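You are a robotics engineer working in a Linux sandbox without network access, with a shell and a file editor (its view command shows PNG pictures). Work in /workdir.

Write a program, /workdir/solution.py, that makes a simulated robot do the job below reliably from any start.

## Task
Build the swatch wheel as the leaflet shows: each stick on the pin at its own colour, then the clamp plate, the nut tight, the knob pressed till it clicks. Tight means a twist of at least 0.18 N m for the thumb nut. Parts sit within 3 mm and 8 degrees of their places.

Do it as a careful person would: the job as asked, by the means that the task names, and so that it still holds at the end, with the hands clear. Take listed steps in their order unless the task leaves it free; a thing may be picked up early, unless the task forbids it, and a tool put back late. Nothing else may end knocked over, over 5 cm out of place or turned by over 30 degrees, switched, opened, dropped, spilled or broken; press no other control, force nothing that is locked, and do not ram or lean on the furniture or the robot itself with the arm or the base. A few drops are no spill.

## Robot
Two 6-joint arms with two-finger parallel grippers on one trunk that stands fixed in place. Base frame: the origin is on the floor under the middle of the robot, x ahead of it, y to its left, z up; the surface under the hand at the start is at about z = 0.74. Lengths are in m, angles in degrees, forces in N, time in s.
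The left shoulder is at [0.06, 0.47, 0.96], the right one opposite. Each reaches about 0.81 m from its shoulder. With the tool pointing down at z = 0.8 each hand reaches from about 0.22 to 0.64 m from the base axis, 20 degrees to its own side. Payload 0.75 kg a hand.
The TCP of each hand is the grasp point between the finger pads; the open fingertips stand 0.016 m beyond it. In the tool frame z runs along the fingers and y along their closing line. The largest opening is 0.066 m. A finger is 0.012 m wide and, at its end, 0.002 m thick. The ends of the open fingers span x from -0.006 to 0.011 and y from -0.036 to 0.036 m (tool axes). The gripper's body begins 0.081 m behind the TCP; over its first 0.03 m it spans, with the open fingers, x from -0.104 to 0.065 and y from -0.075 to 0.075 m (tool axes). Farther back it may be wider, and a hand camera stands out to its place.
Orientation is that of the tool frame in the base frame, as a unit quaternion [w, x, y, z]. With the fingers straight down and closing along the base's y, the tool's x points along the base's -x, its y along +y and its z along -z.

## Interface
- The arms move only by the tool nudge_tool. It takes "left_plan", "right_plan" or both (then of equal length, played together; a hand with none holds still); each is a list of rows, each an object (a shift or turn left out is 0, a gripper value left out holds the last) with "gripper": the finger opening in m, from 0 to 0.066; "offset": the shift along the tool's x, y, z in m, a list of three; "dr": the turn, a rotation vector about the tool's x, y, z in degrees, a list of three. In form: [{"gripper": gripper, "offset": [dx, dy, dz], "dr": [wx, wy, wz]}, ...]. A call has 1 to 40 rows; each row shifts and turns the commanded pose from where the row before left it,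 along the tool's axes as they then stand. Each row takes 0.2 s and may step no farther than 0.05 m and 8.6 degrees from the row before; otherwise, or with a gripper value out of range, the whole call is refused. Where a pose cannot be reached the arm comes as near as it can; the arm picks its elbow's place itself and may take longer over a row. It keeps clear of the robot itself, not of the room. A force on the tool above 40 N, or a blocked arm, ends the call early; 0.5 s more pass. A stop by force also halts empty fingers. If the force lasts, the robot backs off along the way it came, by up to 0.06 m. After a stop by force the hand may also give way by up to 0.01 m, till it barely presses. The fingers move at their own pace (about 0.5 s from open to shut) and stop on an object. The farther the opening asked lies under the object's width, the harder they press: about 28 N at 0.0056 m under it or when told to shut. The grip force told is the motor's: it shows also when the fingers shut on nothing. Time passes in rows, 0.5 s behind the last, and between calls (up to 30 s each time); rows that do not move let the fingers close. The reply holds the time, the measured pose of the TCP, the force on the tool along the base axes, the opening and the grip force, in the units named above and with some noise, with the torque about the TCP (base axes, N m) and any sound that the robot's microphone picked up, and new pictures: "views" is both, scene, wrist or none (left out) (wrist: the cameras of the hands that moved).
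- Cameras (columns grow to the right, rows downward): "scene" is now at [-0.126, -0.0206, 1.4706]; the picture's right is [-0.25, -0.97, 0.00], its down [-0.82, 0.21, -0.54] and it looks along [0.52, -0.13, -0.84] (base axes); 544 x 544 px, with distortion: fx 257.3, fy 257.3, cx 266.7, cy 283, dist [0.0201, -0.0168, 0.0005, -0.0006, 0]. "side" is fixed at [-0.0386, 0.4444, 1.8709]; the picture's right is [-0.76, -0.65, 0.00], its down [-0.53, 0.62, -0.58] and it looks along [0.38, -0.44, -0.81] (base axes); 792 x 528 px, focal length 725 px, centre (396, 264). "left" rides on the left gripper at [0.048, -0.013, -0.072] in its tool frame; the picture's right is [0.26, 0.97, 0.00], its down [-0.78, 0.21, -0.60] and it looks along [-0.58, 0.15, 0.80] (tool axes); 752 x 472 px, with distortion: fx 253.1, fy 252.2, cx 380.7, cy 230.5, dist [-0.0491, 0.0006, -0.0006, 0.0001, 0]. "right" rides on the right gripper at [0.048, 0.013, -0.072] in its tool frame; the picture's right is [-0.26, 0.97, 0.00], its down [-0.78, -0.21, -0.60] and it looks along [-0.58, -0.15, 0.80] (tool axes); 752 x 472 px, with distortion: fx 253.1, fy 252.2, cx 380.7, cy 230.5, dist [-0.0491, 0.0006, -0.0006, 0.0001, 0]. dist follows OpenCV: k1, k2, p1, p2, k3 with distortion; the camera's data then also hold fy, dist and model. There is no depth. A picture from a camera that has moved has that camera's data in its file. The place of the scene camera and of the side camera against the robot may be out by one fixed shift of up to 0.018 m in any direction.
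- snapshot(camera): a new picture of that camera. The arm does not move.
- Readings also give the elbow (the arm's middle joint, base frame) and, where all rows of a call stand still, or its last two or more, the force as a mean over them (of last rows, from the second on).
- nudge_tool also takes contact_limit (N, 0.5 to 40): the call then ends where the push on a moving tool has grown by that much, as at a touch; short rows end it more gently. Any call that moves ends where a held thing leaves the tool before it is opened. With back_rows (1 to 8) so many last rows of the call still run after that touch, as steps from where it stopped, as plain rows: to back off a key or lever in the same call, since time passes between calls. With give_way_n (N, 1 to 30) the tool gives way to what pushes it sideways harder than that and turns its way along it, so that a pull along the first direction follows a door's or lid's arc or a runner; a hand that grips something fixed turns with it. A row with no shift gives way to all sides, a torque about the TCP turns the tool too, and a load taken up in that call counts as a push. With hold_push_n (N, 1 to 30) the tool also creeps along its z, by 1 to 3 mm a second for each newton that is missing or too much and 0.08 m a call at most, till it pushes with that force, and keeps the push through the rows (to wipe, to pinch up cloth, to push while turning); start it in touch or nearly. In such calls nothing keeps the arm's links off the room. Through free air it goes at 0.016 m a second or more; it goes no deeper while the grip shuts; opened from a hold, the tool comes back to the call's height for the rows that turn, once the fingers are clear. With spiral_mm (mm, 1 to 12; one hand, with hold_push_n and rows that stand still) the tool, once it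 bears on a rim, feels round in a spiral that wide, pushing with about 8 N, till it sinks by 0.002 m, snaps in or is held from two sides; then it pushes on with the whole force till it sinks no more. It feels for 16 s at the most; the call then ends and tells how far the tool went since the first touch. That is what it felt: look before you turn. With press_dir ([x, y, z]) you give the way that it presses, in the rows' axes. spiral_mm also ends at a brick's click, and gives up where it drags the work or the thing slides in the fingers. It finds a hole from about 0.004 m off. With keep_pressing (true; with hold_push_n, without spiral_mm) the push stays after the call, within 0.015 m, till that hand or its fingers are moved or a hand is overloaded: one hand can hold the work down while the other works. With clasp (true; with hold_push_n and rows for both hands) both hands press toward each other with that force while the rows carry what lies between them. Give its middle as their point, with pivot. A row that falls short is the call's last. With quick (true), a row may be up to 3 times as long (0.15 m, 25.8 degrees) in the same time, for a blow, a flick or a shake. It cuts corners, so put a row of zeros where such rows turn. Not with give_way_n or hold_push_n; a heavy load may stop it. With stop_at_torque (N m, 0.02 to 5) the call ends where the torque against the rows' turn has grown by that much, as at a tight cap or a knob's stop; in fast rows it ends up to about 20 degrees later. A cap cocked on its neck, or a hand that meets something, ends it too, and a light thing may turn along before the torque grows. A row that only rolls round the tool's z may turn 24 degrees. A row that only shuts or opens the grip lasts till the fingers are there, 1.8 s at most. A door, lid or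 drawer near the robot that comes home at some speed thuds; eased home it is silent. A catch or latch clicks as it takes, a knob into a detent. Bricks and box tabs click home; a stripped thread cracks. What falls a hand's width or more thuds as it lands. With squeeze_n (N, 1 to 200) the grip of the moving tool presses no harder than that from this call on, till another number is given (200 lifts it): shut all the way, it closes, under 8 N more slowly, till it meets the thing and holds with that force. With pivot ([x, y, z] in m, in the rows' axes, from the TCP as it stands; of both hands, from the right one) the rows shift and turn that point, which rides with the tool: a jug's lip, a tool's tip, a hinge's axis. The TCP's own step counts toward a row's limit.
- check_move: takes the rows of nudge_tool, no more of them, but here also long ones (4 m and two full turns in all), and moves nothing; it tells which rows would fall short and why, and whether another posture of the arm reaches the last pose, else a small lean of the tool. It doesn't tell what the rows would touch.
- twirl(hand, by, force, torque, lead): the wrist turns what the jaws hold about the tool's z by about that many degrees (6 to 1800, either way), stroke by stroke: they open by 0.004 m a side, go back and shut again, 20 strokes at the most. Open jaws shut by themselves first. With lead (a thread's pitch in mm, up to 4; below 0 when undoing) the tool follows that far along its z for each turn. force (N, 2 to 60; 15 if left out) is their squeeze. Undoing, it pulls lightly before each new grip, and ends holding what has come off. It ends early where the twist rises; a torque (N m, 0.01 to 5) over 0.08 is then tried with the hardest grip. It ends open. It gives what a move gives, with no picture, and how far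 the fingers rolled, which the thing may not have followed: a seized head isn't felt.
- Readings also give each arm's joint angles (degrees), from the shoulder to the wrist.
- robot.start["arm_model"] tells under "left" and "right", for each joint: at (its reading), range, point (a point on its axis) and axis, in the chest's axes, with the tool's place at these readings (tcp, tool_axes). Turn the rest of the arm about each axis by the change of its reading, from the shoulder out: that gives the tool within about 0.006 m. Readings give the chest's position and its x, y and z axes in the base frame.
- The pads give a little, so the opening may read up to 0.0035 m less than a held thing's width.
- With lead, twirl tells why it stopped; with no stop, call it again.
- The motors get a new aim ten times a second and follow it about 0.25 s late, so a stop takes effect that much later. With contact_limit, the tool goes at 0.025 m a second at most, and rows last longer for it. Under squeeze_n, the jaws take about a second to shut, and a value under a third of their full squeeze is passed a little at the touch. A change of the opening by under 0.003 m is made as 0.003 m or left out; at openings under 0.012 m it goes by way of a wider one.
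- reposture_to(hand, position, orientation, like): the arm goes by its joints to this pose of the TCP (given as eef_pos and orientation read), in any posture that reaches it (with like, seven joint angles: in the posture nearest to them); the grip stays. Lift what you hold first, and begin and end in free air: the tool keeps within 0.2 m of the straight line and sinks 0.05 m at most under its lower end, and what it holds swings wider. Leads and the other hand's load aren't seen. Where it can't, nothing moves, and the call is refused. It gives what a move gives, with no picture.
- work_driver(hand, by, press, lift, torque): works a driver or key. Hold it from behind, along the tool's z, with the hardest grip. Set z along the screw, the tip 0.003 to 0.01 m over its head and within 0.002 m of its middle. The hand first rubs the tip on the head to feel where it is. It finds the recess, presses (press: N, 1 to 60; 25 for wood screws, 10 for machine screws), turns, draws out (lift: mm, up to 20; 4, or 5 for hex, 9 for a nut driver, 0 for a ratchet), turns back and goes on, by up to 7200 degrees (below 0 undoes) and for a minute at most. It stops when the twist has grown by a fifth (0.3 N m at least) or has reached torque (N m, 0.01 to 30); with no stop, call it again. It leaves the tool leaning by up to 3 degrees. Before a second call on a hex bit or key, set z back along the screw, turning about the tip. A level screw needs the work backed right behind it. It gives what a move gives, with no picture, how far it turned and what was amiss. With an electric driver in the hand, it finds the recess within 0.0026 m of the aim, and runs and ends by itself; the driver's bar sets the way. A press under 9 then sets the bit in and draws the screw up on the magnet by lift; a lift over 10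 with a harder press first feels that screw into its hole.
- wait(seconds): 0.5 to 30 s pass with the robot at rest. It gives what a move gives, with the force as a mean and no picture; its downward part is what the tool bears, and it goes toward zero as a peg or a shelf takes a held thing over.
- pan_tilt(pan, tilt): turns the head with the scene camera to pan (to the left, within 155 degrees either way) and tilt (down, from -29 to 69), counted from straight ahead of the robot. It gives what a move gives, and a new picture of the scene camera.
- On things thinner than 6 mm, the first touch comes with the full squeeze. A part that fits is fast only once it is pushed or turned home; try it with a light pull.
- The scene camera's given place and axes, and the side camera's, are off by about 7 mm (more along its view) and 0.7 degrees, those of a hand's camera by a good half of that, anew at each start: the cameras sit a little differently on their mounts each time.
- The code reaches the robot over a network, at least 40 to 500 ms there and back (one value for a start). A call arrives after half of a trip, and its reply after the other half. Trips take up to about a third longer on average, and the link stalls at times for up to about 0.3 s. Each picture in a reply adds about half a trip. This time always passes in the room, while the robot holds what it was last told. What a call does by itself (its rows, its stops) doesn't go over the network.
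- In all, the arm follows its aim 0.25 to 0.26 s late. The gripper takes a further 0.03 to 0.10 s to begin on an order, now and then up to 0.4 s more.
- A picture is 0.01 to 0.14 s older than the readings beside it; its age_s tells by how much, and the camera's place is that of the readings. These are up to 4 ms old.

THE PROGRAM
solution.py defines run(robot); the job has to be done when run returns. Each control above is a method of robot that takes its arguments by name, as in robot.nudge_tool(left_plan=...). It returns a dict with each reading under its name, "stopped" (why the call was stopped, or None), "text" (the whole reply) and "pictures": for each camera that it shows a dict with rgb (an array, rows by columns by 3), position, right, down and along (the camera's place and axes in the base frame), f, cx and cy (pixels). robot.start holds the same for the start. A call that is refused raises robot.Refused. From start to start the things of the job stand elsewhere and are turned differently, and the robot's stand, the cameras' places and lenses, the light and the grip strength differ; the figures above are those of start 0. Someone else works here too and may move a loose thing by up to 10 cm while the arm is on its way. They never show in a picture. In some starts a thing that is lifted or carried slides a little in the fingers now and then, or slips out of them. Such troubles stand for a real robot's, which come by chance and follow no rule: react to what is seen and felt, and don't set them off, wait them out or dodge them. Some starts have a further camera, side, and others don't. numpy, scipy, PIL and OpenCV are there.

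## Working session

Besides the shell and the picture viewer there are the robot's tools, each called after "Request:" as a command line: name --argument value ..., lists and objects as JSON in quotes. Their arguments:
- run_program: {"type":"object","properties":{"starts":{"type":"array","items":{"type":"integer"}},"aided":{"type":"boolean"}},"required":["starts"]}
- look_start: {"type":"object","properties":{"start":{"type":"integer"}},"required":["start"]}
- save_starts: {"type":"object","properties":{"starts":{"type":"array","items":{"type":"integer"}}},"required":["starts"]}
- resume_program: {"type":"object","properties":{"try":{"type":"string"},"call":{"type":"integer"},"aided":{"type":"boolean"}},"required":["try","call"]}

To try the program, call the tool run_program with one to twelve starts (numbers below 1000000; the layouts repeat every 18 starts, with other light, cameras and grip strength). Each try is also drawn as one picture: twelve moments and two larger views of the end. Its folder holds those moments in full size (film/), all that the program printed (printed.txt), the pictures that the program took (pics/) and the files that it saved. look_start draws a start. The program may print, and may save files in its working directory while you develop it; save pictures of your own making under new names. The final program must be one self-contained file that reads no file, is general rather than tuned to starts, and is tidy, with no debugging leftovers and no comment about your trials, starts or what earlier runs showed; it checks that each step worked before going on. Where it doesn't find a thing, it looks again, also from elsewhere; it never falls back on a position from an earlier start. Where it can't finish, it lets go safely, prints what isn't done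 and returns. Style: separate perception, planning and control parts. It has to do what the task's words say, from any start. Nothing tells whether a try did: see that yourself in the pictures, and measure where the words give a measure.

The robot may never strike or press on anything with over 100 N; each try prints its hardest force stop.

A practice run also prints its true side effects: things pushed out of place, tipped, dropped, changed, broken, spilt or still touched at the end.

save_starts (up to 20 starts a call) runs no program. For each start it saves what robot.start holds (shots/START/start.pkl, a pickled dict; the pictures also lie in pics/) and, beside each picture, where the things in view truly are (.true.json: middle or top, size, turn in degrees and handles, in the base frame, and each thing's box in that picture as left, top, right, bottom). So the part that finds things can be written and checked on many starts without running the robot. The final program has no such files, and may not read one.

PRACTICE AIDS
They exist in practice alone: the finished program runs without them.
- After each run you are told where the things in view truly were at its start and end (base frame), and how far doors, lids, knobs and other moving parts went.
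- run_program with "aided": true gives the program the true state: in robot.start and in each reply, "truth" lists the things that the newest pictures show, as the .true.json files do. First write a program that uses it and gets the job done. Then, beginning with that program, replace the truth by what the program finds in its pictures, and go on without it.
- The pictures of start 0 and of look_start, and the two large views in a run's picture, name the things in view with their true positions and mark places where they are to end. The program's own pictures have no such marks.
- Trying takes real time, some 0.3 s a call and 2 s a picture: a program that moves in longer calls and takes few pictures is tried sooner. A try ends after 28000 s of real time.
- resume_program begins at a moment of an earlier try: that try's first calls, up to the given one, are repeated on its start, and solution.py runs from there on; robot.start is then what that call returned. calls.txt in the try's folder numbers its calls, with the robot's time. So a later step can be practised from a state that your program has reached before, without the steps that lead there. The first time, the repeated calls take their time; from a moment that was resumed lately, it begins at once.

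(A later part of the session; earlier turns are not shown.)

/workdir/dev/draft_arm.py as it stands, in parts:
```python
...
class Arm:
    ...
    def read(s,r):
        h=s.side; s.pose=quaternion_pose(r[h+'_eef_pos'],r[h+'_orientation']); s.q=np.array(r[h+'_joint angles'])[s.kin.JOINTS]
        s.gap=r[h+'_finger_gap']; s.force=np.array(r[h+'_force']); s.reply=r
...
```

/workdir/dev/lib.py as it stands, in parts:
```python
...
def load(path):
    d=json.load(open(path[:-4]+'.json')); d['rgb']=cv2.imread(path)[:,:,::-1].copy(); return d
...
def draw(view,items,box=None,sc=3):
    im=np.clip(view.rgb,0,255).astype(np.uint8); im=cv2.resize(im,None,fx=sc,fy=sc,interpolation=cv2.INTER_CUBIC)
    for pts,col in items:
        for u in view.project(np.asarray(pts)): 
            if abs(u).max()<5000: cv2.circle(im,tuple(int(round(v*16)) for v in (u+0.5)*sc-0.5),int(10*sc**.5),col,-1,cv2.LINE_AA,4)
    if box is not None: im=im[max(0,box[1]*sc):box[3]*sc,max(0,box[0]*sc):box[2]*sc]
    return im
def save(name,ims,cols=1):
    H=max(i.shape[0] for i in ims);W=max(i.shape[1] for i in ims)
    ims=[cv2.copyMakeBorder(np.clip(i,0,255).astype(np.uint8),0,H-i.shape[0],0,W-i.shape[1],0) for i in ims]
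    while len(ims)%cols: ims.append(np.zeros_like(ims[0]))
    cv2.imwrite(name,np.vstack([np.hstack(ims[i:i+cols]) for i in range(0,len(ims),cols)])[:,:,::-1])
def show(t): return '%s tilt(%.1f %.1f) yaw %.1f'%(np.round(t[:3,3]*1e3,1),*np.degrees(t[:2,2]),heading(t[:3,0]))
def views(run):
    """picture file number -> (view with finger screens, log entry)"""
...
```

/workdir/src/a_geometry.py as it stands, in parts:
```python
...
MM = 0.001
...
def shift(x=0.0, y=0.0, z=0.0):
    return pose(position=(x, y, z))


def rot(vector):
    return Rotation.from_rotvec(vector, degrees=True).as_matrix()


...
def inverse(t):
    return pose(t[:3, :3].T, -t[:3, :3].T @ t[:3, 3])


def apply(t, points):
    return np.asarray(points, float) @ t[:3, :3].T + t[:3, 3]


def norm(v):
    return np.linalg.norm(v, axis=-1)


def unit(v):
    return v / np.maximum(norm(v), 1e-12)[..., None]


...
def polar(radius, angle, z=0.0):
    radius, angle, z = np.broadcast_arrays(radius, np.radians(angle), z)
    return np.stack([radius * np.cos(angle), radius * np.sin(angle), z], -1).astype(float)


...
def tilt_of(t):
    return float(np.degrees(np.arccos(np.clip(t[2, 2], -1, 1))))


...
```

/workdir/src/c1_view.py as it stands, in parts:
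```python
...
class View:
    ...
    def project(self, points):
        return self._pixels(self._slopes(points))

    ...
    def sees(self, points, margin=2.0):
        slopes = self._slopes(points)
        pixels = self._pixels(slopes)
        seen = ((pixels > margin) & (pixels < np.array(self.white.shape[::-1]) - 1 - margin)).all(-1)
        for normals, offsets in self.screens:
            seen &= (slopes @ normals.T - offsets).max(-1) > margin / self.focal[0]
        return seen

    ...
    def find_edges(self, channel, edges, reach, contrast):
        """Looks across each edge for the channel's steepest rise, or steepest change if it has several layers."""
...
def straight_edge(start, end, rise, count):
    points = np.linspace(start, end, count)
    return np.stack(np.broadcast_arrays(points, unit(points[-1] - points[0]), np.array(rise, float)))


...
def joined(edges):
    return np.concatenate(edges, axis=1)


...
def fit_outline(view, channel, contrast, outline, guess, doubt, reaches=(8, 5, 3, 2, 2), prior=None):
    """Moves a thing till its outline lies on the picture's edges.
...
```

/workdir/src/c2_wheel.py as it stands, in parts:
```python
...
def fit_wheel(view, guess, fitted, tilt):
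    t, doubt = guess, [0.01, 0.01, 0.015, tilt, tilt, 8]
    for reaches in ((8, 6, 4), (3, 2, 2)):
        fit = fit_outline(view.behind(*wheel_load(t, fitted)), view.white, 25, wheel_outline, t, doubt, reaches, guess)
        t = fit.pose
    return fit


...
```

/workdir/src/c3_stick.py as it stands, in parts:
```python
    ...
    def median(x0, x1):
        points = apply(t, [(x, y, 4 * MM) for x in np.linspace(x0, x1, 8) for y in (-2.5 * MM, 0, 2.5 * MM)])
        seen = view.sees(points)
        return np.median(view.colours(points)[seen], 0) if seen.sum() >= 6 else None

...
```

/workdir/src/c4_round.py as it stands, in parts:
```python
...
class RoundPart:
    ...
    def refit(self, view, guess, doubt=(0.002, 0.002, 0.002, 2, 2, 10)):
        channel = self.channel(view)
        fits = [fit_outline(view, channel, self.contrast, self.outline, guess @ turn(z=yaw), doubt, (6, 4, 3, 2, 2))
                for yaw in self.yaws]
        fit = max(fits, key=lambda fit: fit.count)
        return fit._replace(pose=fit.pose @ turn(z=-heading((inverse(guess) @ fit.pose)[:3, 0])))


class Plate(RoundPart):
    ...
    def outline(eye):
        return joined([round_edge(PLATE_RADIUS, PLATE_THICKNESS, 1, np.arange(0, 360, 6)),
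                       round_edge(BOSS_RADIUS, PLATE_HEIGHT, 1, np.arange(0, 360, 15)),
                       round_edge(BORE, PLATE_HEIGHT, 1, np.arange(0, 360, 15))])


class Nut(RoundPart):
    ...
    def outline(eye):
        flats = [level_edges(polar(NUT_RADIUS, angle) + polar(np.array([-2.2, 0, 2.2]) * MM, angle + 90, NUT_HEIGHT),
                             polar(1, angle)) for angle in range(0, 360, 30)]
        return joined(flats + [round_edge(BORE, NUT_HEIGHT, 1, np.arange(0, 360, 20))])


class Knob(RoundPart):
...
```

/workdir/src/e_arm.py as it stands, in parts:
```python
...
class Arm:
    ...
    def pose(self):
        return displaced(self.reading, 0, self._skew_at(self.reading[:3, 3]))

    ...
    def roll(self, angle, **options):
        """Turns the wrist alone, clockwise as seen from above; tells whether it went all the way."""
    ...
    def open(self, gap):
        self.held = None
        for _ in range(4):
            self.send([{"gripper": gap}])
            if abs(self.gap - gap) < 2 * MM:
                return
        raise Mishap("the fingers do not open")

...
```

```bash
cd /workdir && grep -h "find gem knob" runs/020_start*/printed.txt runs/014_start*/printed.txt | sed 's/ *find gem knob//; s/tilt.*yaw [-0-9.]*//' ; grep -n -B2 "find gem knob" runs/020_start8/printed.txt | grep picture | head -3; grep -h "height_on_post" runs/020_start[2568]/printed.txt | sort | uniq -c | sort -k3,4 | cut -c1-60 | tr '\n' ';'
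```

```text
 [ 485. -240.  750.] -> [ 603.3 -284.   748.2]  s0.91 n30
 [ 603.3 -284.   748.2] -> [ 599.6 -281.5  742. ]  s0.97 n35
 [ 485. -400.  750.] -> [ 532.2 -437.1  743.3]  s1.00 n33
 [ 485. -400.  750.] -> [ 547.4 -412.2  745.8]  s0.97 n32
 [ 547.4 -412.2  745.8] -> [ 552.  -404.3  741.1]  s0.94 n32
 [ 485. -400.  750.] -> [ 515.5 -444.1  737. ]  s0.91 n32
 [ 515.5 -444.1  737. ] -> [ 525.5 -450.7  736.4]  s0.85 n28
 [310.3  -7.1 786. ] -> [340.2  56.  780.8]  s0.61 n20
 [260. 100. 746.] -> [216.4  17.6 733.1]  s0.62 n20
 [216.4  17.6 733.1] -> [238.2  19.5 723.7]  s0.69 n24
 [216.4  17.6 733.1] -> [238.2  19.5 723.7]  s0.69 n24
 [216.4  17.6 746. ] -> [308.2 -62.9 740.9]  s0.68 n23
 [308.2 -62.9 786. ] -> [335.9  49.3 793.4]  s0.64 n29
 [260. 100. 746.] -> [216.7  19.1 735.8]  s0.66 n21
 [485. 180. 750.] -> [572.1  45.  741.9]  s0.84 n26
 [ 260. -100.  746.] -> [396.8 -65.6 746.2]  s0.62 n28
 [ 260. -100.  786.] -> [359.  -81.1 788.5]  s0.62 n23
 [ 380. -100.  746.] -> [377.8 -64.  740.8]  s0.61 n23
 [ 500. -300.  746.] -> [ 600.5 -322.7  744.3]  s0.91 n30
 [ 600.5 -322.7  744.3] -> [ 601.4 -325.2  742. ]  s0.88 n30
 [ 485. -400.  750.] -> [ 581.3 -474.7  749.9]  s0.97 n32
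801-  [542] picture
834-  [563] picture
863-  [579] picture
      1     height_on_post clamp plate -> 0.0032145422962418;      1     height_on_post clamp plate -> 0.0034646497623841;      1     height_on_post clamp plate -> 0.0044430439554039;      1     height_on_post clamp plate -> 0.0048897593522779;      1     height_on_post gem knob -> 0.036589816405449005;      1     height_on_post gem knob -> 0.03815988731668585;      1     height_on_post gem knob -> 0.03892718972274811;      1     height_on_post gem knob -> 0.03959542019122819;      1     height_on_post gem knob -> 0.03963187514687594;      1     height_on_post gem knob -> 0.040066763325455446;     42     height_on_post gem knob -> None;      1     height_on_post thumb nut -> 0.018451063830329684;      1     height_on_post thumb nut -> 0.024766243679602118;      1     height_on_post thumb nut -> 0.02508714832086678;      1     height_on_post thumb nut -> 0.025243430564142022;      1     height_on_post thumb nut -> 0.026316751572190822;      1     height_on_post thumb nut -> 0.029399765755028895;      1     height_on_post thumb nut -> 0.029862752853390018;      1     height_on_post thumb nut -> 0.029961217478123636;      1     height_on_post thumb nut -> 0.030466794371783013;      1     height_on_post thumb nut -> 0.030596510607080574;      1     height_on_post thumb nut -> 0.03063674653735371;      1     height_on_post thumb nut -> 0.030661401227986995;      1     height_on_post thumb nut -> 0.03085019524901167;
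```

```bash
cd /workdir && grep -n -B12 -A8 "0.018451" runs/020_start*/printed.txt | grep -v "^runs.*  \[" | cut -c1-150; grep -B12 "find gem knob .485. 180" runs/020_start8/printed.txt | grep picture; cat > dev/x6.py <<'E'
exec(open('/workdir/dev/lib.py').read())
ims=[]; K=Knob()
for a in sys.argv[1:]:
    run,n=a.split(':'); V=views('runs/020_start'+run); L=pickle.load(open('runs/020_start%s/log.pkl'%run,'rb'))
    for k,(f,e) in V.src.items():
        if e['n']==int(n):
            v=V[k]; fit=fit_wheel(v,L[e['n']]['wheel'],e['fitted'],1); w=fit.pose
            fit=K.refit(v,w@shift(z=39*MM),(MM/2,MM/2,0.004,1,1,10)); t=fit.pose
            print(a,show(inverse(w)@t),'%.2f'%fit.support,fit.count)
            o=K.outline(apply(inverse(t),v.eye)); c=v.project(apply(t,(0,0,0.015))).astype(int)
            ims.append(draw(v,[(apply(t,o[0]),(0,255,0))],(max(c[0]-70,0),max(c[1]-60,0),c[0]+70,c[1]+60),3))
save('v/a.png',ims,4)
E
python3 dev/x6.py 2:575 2:577 2:579 2:600 5:713 5:740 5:743 5:769 5:771 8:652 6:626 6:642
```

```text
runs/020_start5/printed.txt-923-# draw_nut_tight right
runs/020_start5/printed.txt-933-    find_wheel True -> [310.6  38.4 788.2] tilt(0.0 0.0) yaw -147.4 s0.71 n143
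runs/020_start5/printed.txt:934:    height_on_post thumb nut -> 0.018451063830329684
runs/020_start5/printed.txt-937-    find_wheel True -> [313.   39.8 778.4] tilt(-0.0 0.0) yaw -147.3 s0.90 n183
runs/020_start5/printed.txt-938-    height_on_post thumb nut -> 0.02508714832086678
runs/020_start5/printed.txt-939-# fit_knob
runs/020_start5/printed.txt-940-# take right gem knob
  [14] picture
  [16] picture
  [19] picture
2:575 [-1.  -0.5 38.6] tilt(-1.3 -0.7) yaw 0.0 0.65 22
2:577 [-0.9 -0.2 39.3] tilt(-1.0 -0.2) yaw -0.0 0.53 21
2:579 [-0.4  0.4 39.7] tilt(-0.4 0.4) yaw 0.0 0.65 26
2:600 [-0.1 -0.4 38.2] tilt(-0.1 -0.7) yaw 0.0 0.72 21
5:713 [-0.1  0.2 40.1] tilt(-0.1 0.4) yaw 0.0 0.67 22
5:740 [ 0.  -0.4 37.2] tilt(0.0 -0.4) yaw 0.0 0.36 13
5:743 [-0.4  0.1 39.2] tilt(-0.4 -0.0) yaw -0.0 0.56 20
5:769 [ 0.1 -0.3 38.1] tilt(-0.0 -0.3) yaw 0.0 0.54 19
5:771 [ 0.2 -0.3 39.1] tilt(-0.0 -0.4) yaw 0.0 0.59 20
8:652 [-0.   0.5 36.4] tilt(0.1 0.6) yaw -0.0 0.85 28
6:626 [-0.1  0.1 35.9] tilt(-0.1 0.1) yaw 0.0 0.19 6
6:642 [ 0. -0. 39.] tilt(0.0 0.0) yaw 0.0 0.00 0
```

View /workdir/v/a.png

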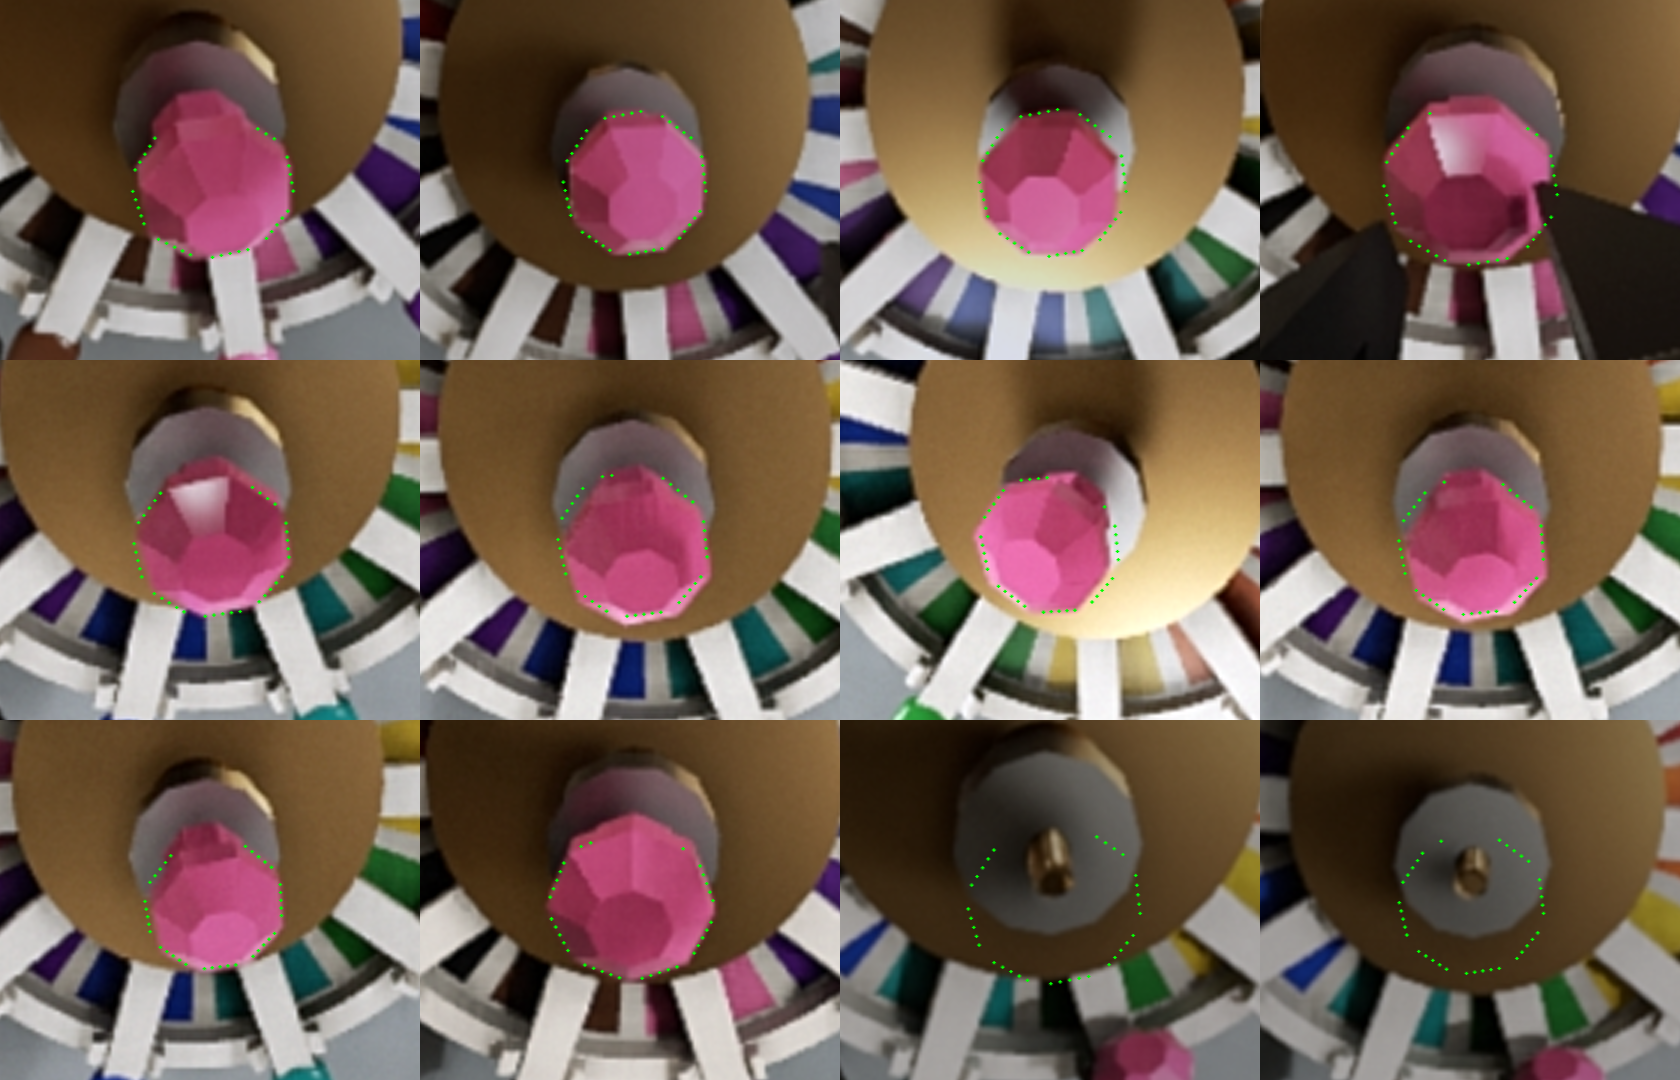

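```bash
cd /workdir && cat > dev/x7.py <<'E'
exec(open('/workdir/dev/lib.py').read())
# true place of the held thing in the (read) tool frame, along each carry
for run in sys.argv[1:]:
    L=pickle.load(open('runs/'+run+'/log.pkl','rb')); print('==',run); cur=None; rows=[]
    def flush():
        if rows:
            P=np.array([r[1] for r in rows]); d=norm(np.diff(P,axis=0)) if len(P)>1 else np.zeros(1); g=np.diff([r[3] for r in rows]) if len(P)>1 else np.zeros(1)
            H=np.array([r[4] for r in rows]); dh=norm(np.diff(H[:,:3],axis=0)) if len(P)>1 else np.zeros(1)
            print(cur,rows[0][0],rows[-1][0],'max true step %.1f at %d'%(d.max(),rows[d.argmax()+(len(P)>1)][0]),'gap step %.1f'%abs(g).max(),'seen step %.1f at %d'%(dh[1:].max() if len(dh)>1 else 0,rows[min(dh[1:].argmax()+2,len(rows)-1) if len(dh)>1 else 0][0]),'pitch %.0f..%.0f'%(H[:,3].min(),H[:,3].max()))
    for e in L:
        if e['held']!=cur and (e['held'] or e['side']==side if cur else True): flush(); rows=[]; cur=e['held']; side=e['side']
        if not e['held'] or 'truth' not in e['r']: continue
        key={'clamp plate':'clamp plate','thumb nut':'nut','gem knob':'knob'}.get(cur,'stick')
        T=[t for t in e['r']['truth'] if key in t['name']]
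        if not T: continue
        t=min(T,key=lambda t:norm(np.array(t['centre'])-e['pose'][:3,3]))
        rows.append((e['n'],apply(inverse(e['pose']),t['centre'])*1e3,t['tilt'],e['gap']*1e3,np.r_[e['hold'][:3,3]*1e3,np.degrees(e['hold'][0,2])]))
    flush()
E
python3 dev/x7.py 020_start2 020_start5 020_start6 020_start8 | awk '/==/ || $0~/seen step [2-9]|seen step [1-9][0-9]/'
```

```text
== 020_start2
black 346 382 max true step 2.9 at 349 gap step 0.8 seen step 4.6 at 373 pitch -7..1
gem knob 538 571 max true step 4.3 at 541 gap step 1.1 seen step 4.8 at 540 pitch -7..0
== 020_start5
teal 290 310 max true step 8.8 at 295 gap step 0.8 seen step 9.9 at 295 pitch -6..23
clamp plate 489 513 max true step 7.4 at 492 gap step 0.0 seen step 2.6 at 494 pitch -0..6
thumb nut 526 555 max true step 4.1 at 529 gap step 0.3 seen step 4.6 at 531 pitch -12..-6
gem knob 619 709 max true step 6.6 at 622 gap step 0.0 seen step 2.7 at 624 pitch -5..1
== 020_start6
red 65 83 max true step 9.2 at 68 gap step 0.4 seen step 2.2 at 67 pitch 3..5
yellow 129 181 max true step 14.4 at 132 gap step 0.4 seen step 4.1 at 167 pitch -3..4
pink 316 349 max true step 6.3 at 334 gap step 0.4 seen step 4.1 at 339 pitch 0..2
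gem knob 583 622 max true step 11.7 at 586 gap step 1.5 seen step 5.2 at 588 pitch -9..0
== 020_start8
yellow 129 146 max true step 6.1 at 132 gap step 0.7 seen step 4.0 at 136 pitch 1..4
teal 191 209 max true step 4.4 at 194 gap step 0.7 seen step 2.0 at 193 pitch 1..2
pink 280 294 max true step 4.9 at 283 gap step 0.7 seen step 2.9 at 285 pitch -6..2
```

```bash
cd /workdir && cat > dev/x8.py <<'E'
exec(open('/workdir/dev/lib.py').read())
name=sys.argv[1]
for run in sys.argv[2:]:
    L=pickle.load(open('runs/'+run+'/log.pkl','rb')); print('==',run); last=None
    for e in L:
        if e['held'] and name in e['held'] and 'truth' in e['r']:
            T=[t for t in e['r']['truth'] if name in t['name']]; W=[t for t in e['r']['truth'] if 'wheel base' in t['name']]
            if not T: continue
            t=T[0]; s='true tilt %.0f believed %.0f tool %.0f'%(t['tilt'],tilt_of(e['pose']@e['hold']),180-tilt_of(e['pose']))
            if s!=last: print(e['n'],s,np.round(e['hold'][:3,3]*1e3,1),W and np.round((np.array(t['centre'])-W[0]['centre'])*1e3))
            last=s
E
python3 dev/x8.py knob 020_start2 020_start5 020_start6 020_start8 | head -90
```

```text
== 020_start2
538 true tilt 1 believed 1 tool 1 [-1.   0.  24.2] [ 302. -292.   -1.]
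540 true tilt 1 believed 8 tool 1 [-3.8 -0.3 28.1] [ 301. -292.   78.]
541 true tilt 7 believed 0 tool 7 [-3.8 -0.3 28.1] [-3. -6. 83.]
555 true tilt 7 believed 1 tool 7 [-3.2 -2.1 26.8] [-3. -4. 57.]
557 true tilt 6 believed 1 tool 7 [-3.2 -2.1 26.8] [-3. -4. 57.]
558 true tilt 2 believed 2 tool 8 [-3.2 -2.1 26.8] [-3. -2. 57.]
559 true tilt 1 believed 2 tool 8 [-3.2 -2.1 26.8] [-2. -1. 57.]
560 true tilt 0 believed 2 tool 9 [-3.2 -2.1 26.8] [-2.  0. 57.]
561 true tilt 0 believed 3 tool 9 [-3.2 -2.1 26.8] [-1.  0. 57.]
562 true tilt 3 believed 3 tool 9 [-3.2 -2.1 26.8] [-1.  1. 57.]
563 true tilt 9 believed 3 tool 10 [-3.2 -2.1 26.8] [-1.  3. 57.]
564 true tilt 10 believed 3 tool 9 [-3.2 -2.1 26.8] [-1.  1. 49.]
568 true tilt 11 believed 3 tool 9 [-3.2 -2.1 26.8] [ 0.  1. 49.]
569 true tilt 10 believed 3 tool 10 [-3.2 -2.1 26.8] [ 0.  1. 49.]
== 020_start5
619 true tilt 0 believed 0 tool 0 [ 0.1  0.  24.7] [ 243. -445.   -3.]
621 true tilt 1 believed 2 tool 0 [ 0.1  0.3 24.4] [ 243. -444.   72.]
622 true tilt 1 believed 0 tool 2 [ 0.1  0.3 24.4] [ -7. -12.  77.]
624 true tilt 5 believed 0 tool 6 [ 2.5  0.8 25.5] [ 2.  2. 59.]
626 true tilt 4 believed 0 tool 4 [ 2.8  0.4 25.2] [ 3.  2. 57.]
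627 true tilt 4 believed 0 tool 5 [ 2.8  0.4 25.2] [ 3.  2. 57.]
628 true tilt 4 believed 0 tool 4 [ 2.8  0.4 25.2] [ 1.  2. 57.]
629 true tilt 4 believed 0 tool 5 [ 2.8  0.4 25.2] [ 2.  3. 59.]
639 true tilt 4 believed 1 tool 5 [ 2.  -0.1 26.2] [ 0.  2. 61.]
640 true tilt 4 believed 0 tool 5 [ 2.  -0.1 26.2] [ 0.  2. 61.]
641 true tilt 3 believed 0 tool 4 [ 2.  -0.1 26.2] [ 0.  1. 59.]
642 true tilt 3 believed 0 tool 5 [ 2.  -0.1 26.2] [ 1.  1. 61.]
643 true tilt 3 believed 0 tool 4 [ 2.  -0.1 26.2] [ 0.  1. 60.]
648 true tilt 3 believed 1 tool 4 [ 2.  -0.1 26.6] [-1.  0. 61.]
649 true tilt 3 believed 0 tool 5 [ 2.  -0.1 26.6] [ 0.  1. 61.]
650 true tilt 3 believed 0 tool 4 [ 2.  -0.1 26.6] [ 1.  2. 61.]
663 true tilt 3 believed 1 tool 4 [ 1.7  0.1 27.4] [-2.  0. 63.]
664 true tilt 2 believed 0 tool 4 [ 1.7  0.1 27.4] [ 2. -1. 60.]
675 true tilt 3 believed 1 tool 4 [ 2.5 -0.  29.5] [ 0.  0. 61.]
676 true tilt 4 believed 0 tool 5 [ 2.5 -0.  29.5] [ 2.  2. 58.]
680 true tilt 3 believed 0 tool 5 [ 2.5 -0.  29.5] [ 3.  3. 57.]
683 true tilt 3 believed 1 tool 5 [ 2.2 -0.1 29.7] [ 3.  4. 65.]
684 true tilt 3 believed 0 tool 5 [ 2.2 -0.1 29.7] [ 1.  1. 59.]
695 true tilt 4 believed 1 tool 5 [ 1.9  0.1 30.4] [ 0.  1. 50.]
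696 true tilt 6 believed 1 tool 5 [ 1.9  0.1 30.4] [ 0.  1. 50.]
697 true tilt 9 believed 1 tool 6 [ 1.9  0.1 30.4] [ 1.  1. 50.]
700 true tilt 10 believed 1 tool 5 [ 1.9  0.1 30.4] [ 1.  1. 50.]
701 true tilt 11 believed 1 tool 6 [ 1.9  0.1 30.4] [ 1.  1. 50.]
704 true tilt 11 believed 2 tool 6 [ 1.9  0.1 30.4] [ 1.  2. 49.]
708 true tilt 11 believed 2 tool 7 [ 1.9  0.1 30.4] [ 1.  2. 49.]
709 true tilt 11 believed 2 tool 6 [ 1.9  0.1 30.4] [ 1.  2. 51.]
== 020_start6
583 true tilt 0 believed 0 tool 0 [ 0.3  0.  24.1] [ 218. -453.   -1.]
585 true tilt 1 believed 1 tool 0 [ 0.5  0.4 23.1] [ 220. -455.   84.]
586 true tilt 1 believed 0 tool 1 [ 0.5  0.4 23.1] [ 0. -1. 81.]
588 true tilt 8 believed 0 tool 8 [-1.7 -0.1 27.8] [-5. -5. 70.]
592 true tilt 7 believed 0 tool 8 [-1.7 -1.1 26.2] [-4. -7. 63.]
597 true tilt 7 believed 2 tool 8 [-1.2 -1.6 25.6] [-4. -7. 68.]
598 true tilt 9 believed 0 tool 9 [-1.2 -1.6 25.6] [-3. -4. 65.]
606 true tilt 9 believed 1 tool 9 [-1.1 -1.5 25.5] [-4. -4. 57.]
608 true tilt 7 believed 1 tool 10 [-1.1 -1.5 25.5] [-3. -4. 57.]
609 true tilt 3 believed 1 tool 10 [-1.1 -1.5 25.5] [-3. -3. 57.]
610 true tilt 9 believed 2 tool 10 [-1.1 -1.5 25.5] [-2. -2. 57.]
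611 true tilt 9 believed 2 tool 11 [-1.1 -1.5 25.5] [-2. -2. 57.]
613 true tilt 11 believed 3 tool 11 [-1.1 -1.5 25.5] [-1.  0. 58.]
614 true tilt 12 believed 3 tool 12 [-1.1 -1.5 25.5] [-1.  0. 58.]
615 true tilt 14 believed 3 tool 12 [-1.1 -1.5 25.5] [-1.  1. 58.]
616 true tilt 16 believed 4 tool 12 [-1.1 -1.5 25.5] [ 0.  1. 58.]
617 true tilt 18 believed 4 tool 13 [-1.1 -1.5 25.5] [ 0.  2. 58.]
618 true tilt 19 believed 4 tool 12 [-1.1 -1.5 25.5] [ 0.  2. 58.]
619 true tilt 24 believed 4 tool 13 [-1.1 -1.5 25.5] [ 1.  3. 58.]
620 true tilt 30 believed 5 tool 13 [-1.1 -1.5 25.5] [ 2.  4. 58.]
621 true tilt 32 believed 5 tool 13 [-1.1 -1.5 25.5] [ 3.  4. 57.]
== 020_start8
624 true tilt 2 believed 1 tool 1 [-0.7  0.  23.3] [ 288. -322.   -1.]
626 true tilt 3 believed 1 tool 1 [-0.7  0.  23.3] [ 286. -323.   80.]
627 true tilt 2 believed 1 tool 1 [-0.7  0.  23.3] [-3. -1. 81.]
629 true tilt 3 believed 0 tool 0 [-1.4 -0.7 22.8] [-2. -2. 68.]
631 true tilt 2 believed 0 tool 1 [-1.4 -0.7 22.8] [-3. -2. 67.]
633 true tilt 3 believed 0 tool 0 [-1.4 -0.7 22.8] [-2. -2. 68.]
641 true tilt 3 believed 0 tool 1 [-1.4 -0.7 22.8] [-2. -2. 57.]
643 true tilt 3 believed 1 tool 1 [-1.4 -0.7 22.8] [-2.  0. 56.]
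```

```bash
cd /workdir && cat > dev/x9.py <<'E'
exec(open('/workdir/dev/lib.py').read())
ims=[]; K=Knob()
for a in sys.argv[1:]:
    run,n=a.split(':'); V=views('runs/020_start'+run); L=pickle.load(open('runs/020_start%s/log.pkl'%run,'rb'))
    for k,(f,e) in V.src.items():
        if e['n']==int(n):
            v=V[k]; t=e['pose']@L[e['n']]['hold']
            c=v.project(apply(e['pose'],(0,0,0.012))).astype(int)
            ims.append(draw(v,[],(max(c[0]-55,0),max(c[1]-55,0),c[0]+55,c[1]+55),4))
save('v/a.png',ims,4)
E
python3 dev/x9.py 2:539 2:542 2:554 5:620 5:623 5:694 6:584 6:587 6:605 8:625 8:628 8:640; grep -n picture runs/020_start8/printed.txt | tail -8 | tr '\n' ' '
```

```text
911:  [614] picture 913:  [616] picture 918:  [619] picture 925:  [625] picture 929:  [628] picture 934:  [630] picture 947:  [640] picture 962:  [652] picture 
```

View /workdir/v/a.png

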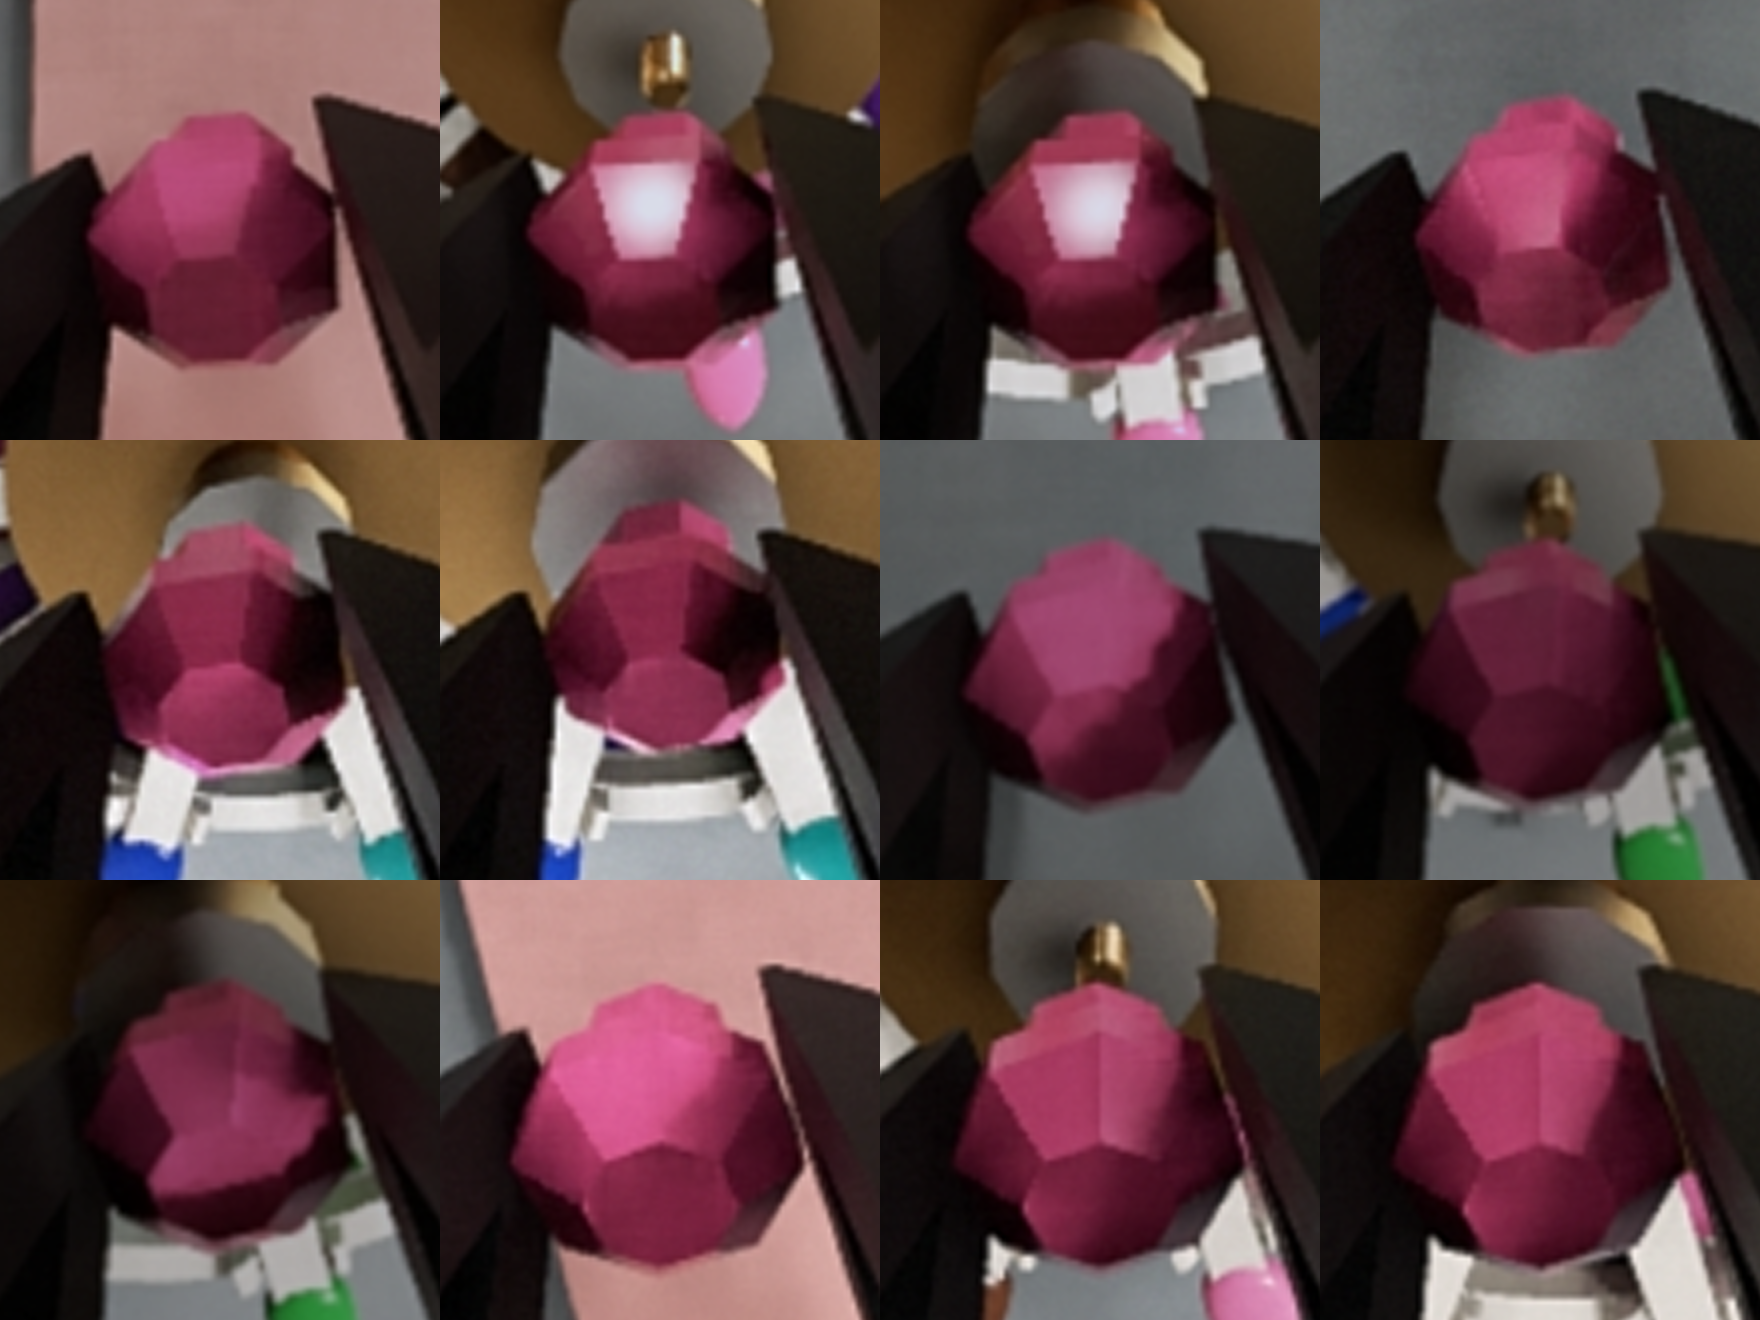

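```bash
cd /workdir && python3 - <<'E'
import json,glob
for f in sorted(glob.glob('shots/*/pics/000_scene.true.json'))[:3]:
    d=json.load(open(f)); d=d if isinstance(d,list) else d.get('things',d)
    for t in d:
        if 'knob' in t['name'] or 'nut' in t['name'] or 'plate' in t['name']: print({k:v for k,v in t.items() if k!='box'})
E
cat > dev/x10.py <<'E'
exec(open('/workdir/dev/lib.py').read())
ims=[]
for a in sys.argv[1:]:
    run,n=a.split(':'); V=views('runs/020_start'+run)
    for k,(f,e) in V.src.items():
        if e['n']==int(n):
            v=V[k]; T=[t for t in e['r']['truth'] if 'knob' in t['name']][0]
            c=v.project(np.array(T['centre'])).astype(int); print(a,np.round((v.eye-T['centre'])*1e3))
            ims.append(draw(v,[],(max(c[0]-45,0),max(c[1]-45,0),c[0]+45,c[1]+45),5))
save('v/a.png',ims,3)
E
python3 dev/x10.py 2:532 5:613 6:578 8:619 6:645 6:646 6:626 6:630
```

```text
{'name': 'clamp plate', 'centre': [0.628, 0.13, 0.756], 'size': [0.08, 0.08, 0.02], 'yaw': -112.0, 'tilt': 0, 'foot_top_z': [0.746, 0.765]}
{'name': 'thumb nut', 'centre': [0.62, -0.334, 0.752], 'size': [0.029, 0.029, 0.012], 'yaw': 38.0, 'tilt': 0, 'foot_top_z': [0.746, 0.758]}
{'name': 'gem knob', 'centre': [0.616, -0.514, 0.752], 'size': [0.024, 0.024, 0.024], 'yaw': -162.0, 'tilt': 0, 'foot_top_z': [0.74, 0.764]}
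{'name': 'clamp plate', 'centre': [0.627, 0.237, 0.756], 'size': [0.08, 0.08, 0.02], 'yaw': -85.0, 'tilt': 0, 'foot_top_z': [0.746, 0.765]}
{'name': 'thumb nut', 'centre': [0.623, -0.181, 0.752], 'size': [0.029, 0.029, 0.012], 'yaw': 0.0, 'tilt': 0, 'foot_top_z': [0.746, 0.758]}
{'name': 'gem knob', 'centre': [0.59, -0.322, 0.758], 'size': [0.024, 0.024, 0.024], 'yaw': 81.0, 'tilt': 0, 'foot_top_z': [0.746, 0.77]}
{'name': 'clamp plate', 'centre': [0.617, 0.316, 0.756], 'size': [0.08, 0.08, 0.02], 'yaw': -95.0, 'tilt': 0, 'foot_top_z': [0.746, 0.765]}
{'name': 'thumb nut', 'centre': [0.576, -0.181, 0.752], 'size': [0.029, 0.029, 0.012], 'yaw': 100.0, 'tilt': 0, 'foot_top_z': [0.746, 0.758]}
{'name': 'gem knob', 'centre': [0.567, -0.355, 0.752], 'size': [0.024, 0.024, 0.024], 'yaw': 96.0, 'tilt': 0, 'foot_top_z': [0.74, 0.764]}
2:532 [-46.  -1. 127.]
6:578 [-55.  14. 125.]
8:619 [-48.   3. 117.]
6:646 [-43.  23. 122.]
6:626 [ -60. -116.  134.]
6:630 [  -2. -100.  170.]
```

View /workdir/v/a.png

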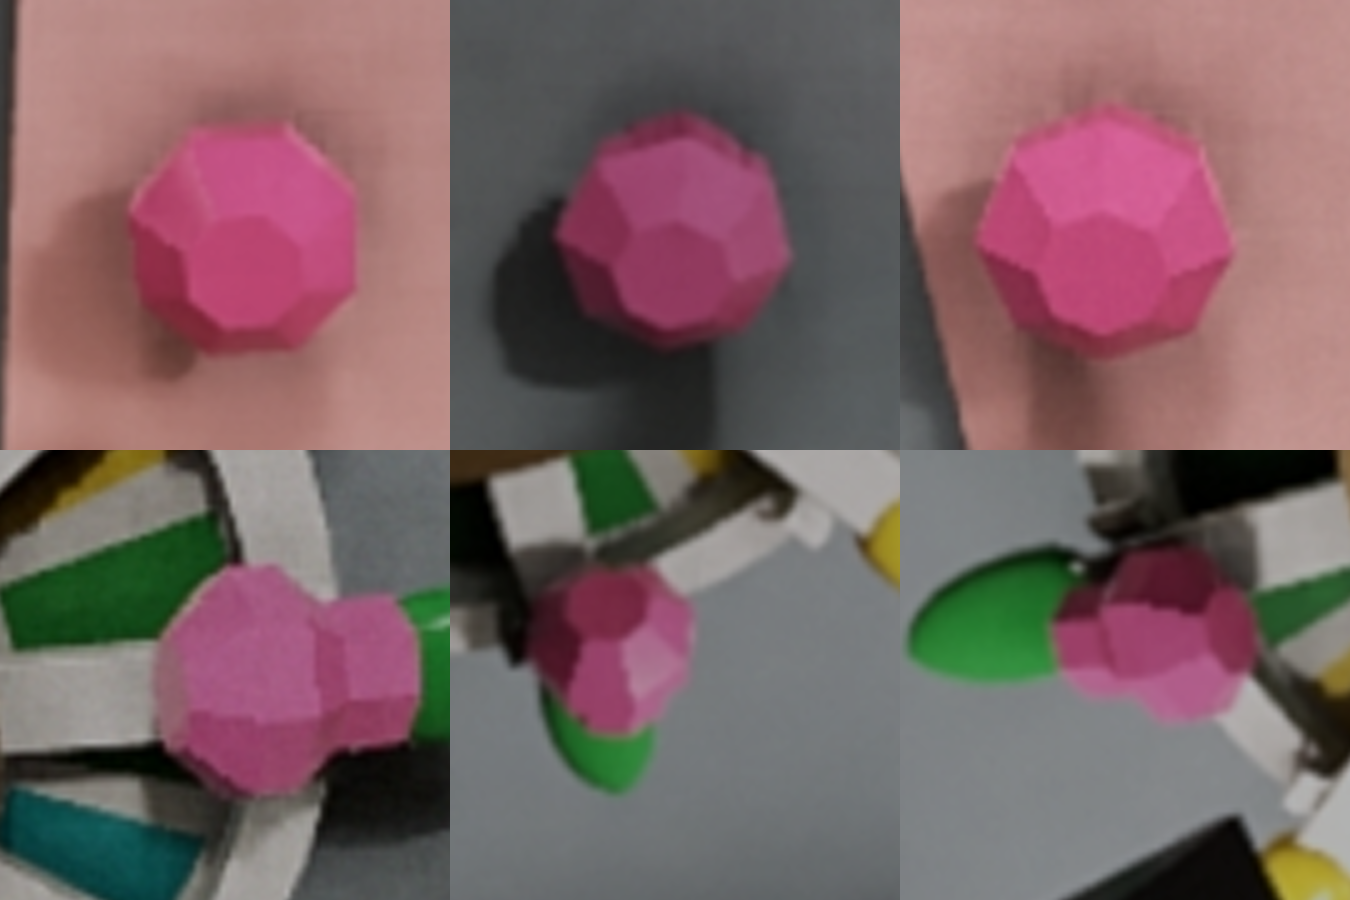

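```bash
cd /workdir && cat > dev/x11.py <<'E'
exec(open('/workdir/dev/lib.py').read())
from scipy.optimize import least_squares
A=np.arange(0,360,45)
def solids(p):
    rs,z1,r2,z2,r3,z3,rt=np.array(p)*MM
    return np.vstack([polar(rs,A,0),polar(rs,A,z1)]), np.vstack([polar(r,A,z) for r,z in((rs,z1),(r2,z2),(r3,z3),(rt,0.024))])
def sil(p,eye):
    f=unit(np.array([0,0,0.012])-eye); u=unit(np.cross(f,[0.3,0.9,0.1])); B=np.array([u,np.cross(f,u)])
    fl=lambda P:((P-eye)@B.T/((P-eye)@f)[:,None]).astype(np.float32)
    S=solids(p); H=[cv2.convexHull(fl(s),returnPoints=False)[:,0] for s in S]; out=[]
    for i in(0,1):
        s=S[i]; c=s.mean(0); other=fl(S[1-i])[H[1-i]]*1000
        for a,b in zip(H[i],np.roll(H[i],-1)):
            n=unit(np.cross(s[b]-s[a],s[a]-eye)); n*=np.sign(n@(c-s[a])); L=norm(fl(s[[a]])-fl(s[[b]]))[0]*norm(eye); k=int(L/0.002)
            if k<1: continue
            e=straight_edge(s[a],s[b],n,k+2)[:,1:-1]
            keep=[cv2.pointPolygonTest(other,tuple(map(float,q*1000)),True)<-0.4/norm(eye) for q in fl(e[0])]
            out.append(e[:,keep])
    return joined(out)
def chan(v): return v.rgb[...,0]+v.rgb[...,2]-2.3*v.rgb[...,1]
if __name__=='__main__':
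    D=[]; p=[7.5,8,11.3,12,12,16,6]
    for a in '2:532 2:539 2:542 2:554 5:620 5:623 5:694 6:578 6:584 6:587 8:619 8:625 8:628 8:640 8:652 2:600 6:646 6:626 6:630'.split():
        run,n=a.split(':'); V=views('runs/020_start'+run); L=pickle.load(open('runs/020_start%s/log.pkl'%run,'rb'))
        k=[k for k,(f,e) in V.src.items() if e['n']==int(n)][0]; v=V[k]; e=v.e; T=[t for t in e['r']['truth'] if 'knob' in t['name']][0]
        # centroid of colour
        px=v.project(np.array(T['centre'])); m=(chan(v)>45).astype(np.uint8); m=cv2.morphologyEx(m,cv2.MORPH_OPEN,np.ones((5,5))); N,lab,st,cen=cv2.connectedComponentsWithStats(m)
        i=1+np.argmin([norm(c-px)+(1e3 if s[4]<200 else 0) for c,s in zip(cen[1:],st[1:])]); d=(np.array(T['centre'])-v.eye)@v.place[:3,2]
        c=np.array(T['centre'])
        for _ in range(3): c=c+v.place[:3,:2]@((cen[i]-v.project(c))/v.focal*d)
        if T['tilt']<30: Rs=[rot([0,0,y]) for y in range(0,45,9)]; dt=3
        else: Rs=[rot([0,0,h])@rot([0,tl,0])@rot([0,0,y]) for h in range(0,360,15) for tl in(T['tilt'],) for y in(0,22.5)]; dt=8
        best=max((fit_outline(v,chan(v),20,lambda eye:sil(p,eye),pose(R,c)@shift(z=-0.013),[.004,.004,.004,dt,dt,10],(6,4,3,2)) for R in Rs),key=lambda f:f.count)
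        D.append([a,v,best.pose,T]); print(a,T['tilt'],'%.1f'%tilt_of(best.pose),'%.2f'%best.support,best.count)
    pickle.dump([(a,v.rgb.astype(np.float16),) for a,v,t,T in D[:0]],open('/tmp/x','wb'))
    def polydist(v,t,p,px):
        ds=[]
        for s in solids(p):
            q=v.project(apply(t,s)); h=q[cv2.convexHull(q.astype(np.float32),returnPoints=False)[:,0]]; n=unit(np.roll(h,-1,0)-h)@[[0,-1],[1,0]]
            ds.append((px@n.T-(n*h).sum(1)).max(1))
        return np.minimum(*ds)
    for it in range(4):
        PX=[]
        for a,v,t,T in D:
            o=sil(p,apply(inverse(t),v.eye)); o=o[:,v.sees(apply(t,o[0]),3)]
            px,ac,f=v.find_edges(chan(v),(apply(t,o[0]),o[1]@t[:3,:3].T,o[2]@t[:3,:3].T),2.5,20); PX.append(px[f])
        def unpack(x): return [x[0],x[1],x[2],x[3],12,x[4],x[5]],[d[2]@pose(rot(y[3:]),y[:3]*MM) for d,y in zip(D,x[6:].reshape(-1,6))]
        def res(x):
            pp,ts=unpack(x); return np.concatenate([polydist(d[1],t,pp,px) for d,t,px in zip(D,ts,PX)]+[[(tilt_of(t)-d[3]['tilt'])*0.15 for d,t in zip(D,ts)],x[6:]*0.02])
        r=least_squares(res,np.r_[p[:4],p[5:],np.zeros(6*len(D))],loss='soft_l1',f_scale=0.4,max_nfev=8,diff_step=None,x_scale=1.0)
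        p,ts=unpack(r.x); print(np.round(p,2),np.median(abs(r.fun)))
        for d,t in zip(D,ts): d[2]=t
    ims=[]
    for a,v,t,T in D:
        o=sil(p,apply(inverse(t),v.eye)); c=v.project(apply(t,(0,0,.012))).astype(int); ims.append(draw(v,[(apply(t,o[0]),(0,255,0))],(max(c[0]-45,0),max(c[1]-45,0),c[0]+45,c[1]+45),3))
        print(a,T['tilt'],'%.1f'%tilt_of(t),show(inverse(v.e['pose'])@t) if v.e['held'] else np.round((apply(t,(0,0,.012))-T['centre'])*1e3,1))
    save('v/a.png',ims,5)
E
timeout 560 python3 dev/x11.py
```

```text
2:532 0 1.9 1.00 34
2:539 1 1.4 0.74 17
2:542 7 0.9 0.54 13
2:554 7 1.3 0.57 13
5:620 0 1.2 0.86 19
5:623 1 1.8 0.81 17
5:694 3 1.0 0.86 18
6:578 0 2.0 0.83 25
6:584 0 0.4 0.80 16
6:587 1 1.6 0.63 12
8:619 0 1.1 0.92 24
8:625 2 1.9 0.67 14
8:628 2 0.7 0.50 12
8:640 3 1.9 0.55 12
8:652 0 0.8 0.86 24
2:600 0 1.2 0.86 24
6:646 73 73.4 0.94 32
6:626 73 75.1 0.85 28
6:630 73 74.6 0.85 28
[ 7.75  8.72 11.75 12.53 12.   16.63  5.85] 0.12409992175450668
[ 7.84  9.63 11.68 12.25 12.   16.73  5.53] 0.1289439096309266
[ 7.77  9.64 11.54 11.95 12.   16.93  5.44] 0.1294065170916383
[ 7.76  9.65 11.53 11.88 12.   16.9   5.51] 0.12344054910514046
2:532 0 1.1 [0.1 1.5 0.7]
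2:539 1 2.6 [ 1.3  0.4 19.3] tilt(-1.4 -1.6) yaw 166.0
2:542 7 5.4 [ 1.8  0.6 18.4] tilt(-2.2 -2.2) yaw -146.5
2:554 7 5.2 [ 2.2  0.5 17.8] tilt(-2.3 -0.4) yaw -104.7
5:620 0 1.8 [ 0.1  0.6 23.4] tilt(-1.0 -1.6) yaw 162.0
5:623 1 3.3 [ 0.6  0.6 25.8] tilt(-0.9 -1.0) yaw -111.7
5:694 3 2.5 [ 1.9  0.3 29.3] tilt(-5.4 1.2) yaw -153.7
6:578 0 2.1 [-2.  -0.1  2.5]
6:584 0 1.2 [ 1.8  0.3 20.1] tilt(-1.3 0.1) yaw 151.4
6:587 1 2.2 [ 2.4  0.1 18.8] tilt(-1.7 -0.1) yaw -113.5
8:619 0 1.1 [-1.1 -1.9  2. ]
8:625 2 2.6 [ 2.3 -0.2 17. ] tilt(-1.1 2.0) yaw -164.4
8:628 2 5.1 [-0.9 -1.9 25.3] tilt(-2.4 4.7) yaw -113.6
8:640 3 4.7 [-0.4 -1.7 23.5] tilt(2.2 4.2) yaw -140.1
8:652 0 1.7 [ 0.8 -6.4  5.2]
2:600 0 0.6 [-2.3  4.   1.4]
6:646 73 73.3 [ 4.7  3.1 -3. ]
6:626 73 75.8 [ 4.5 -8.9 -3.6]
6:630 73 74.5 [ 0.4 -9.7  2.8]
```

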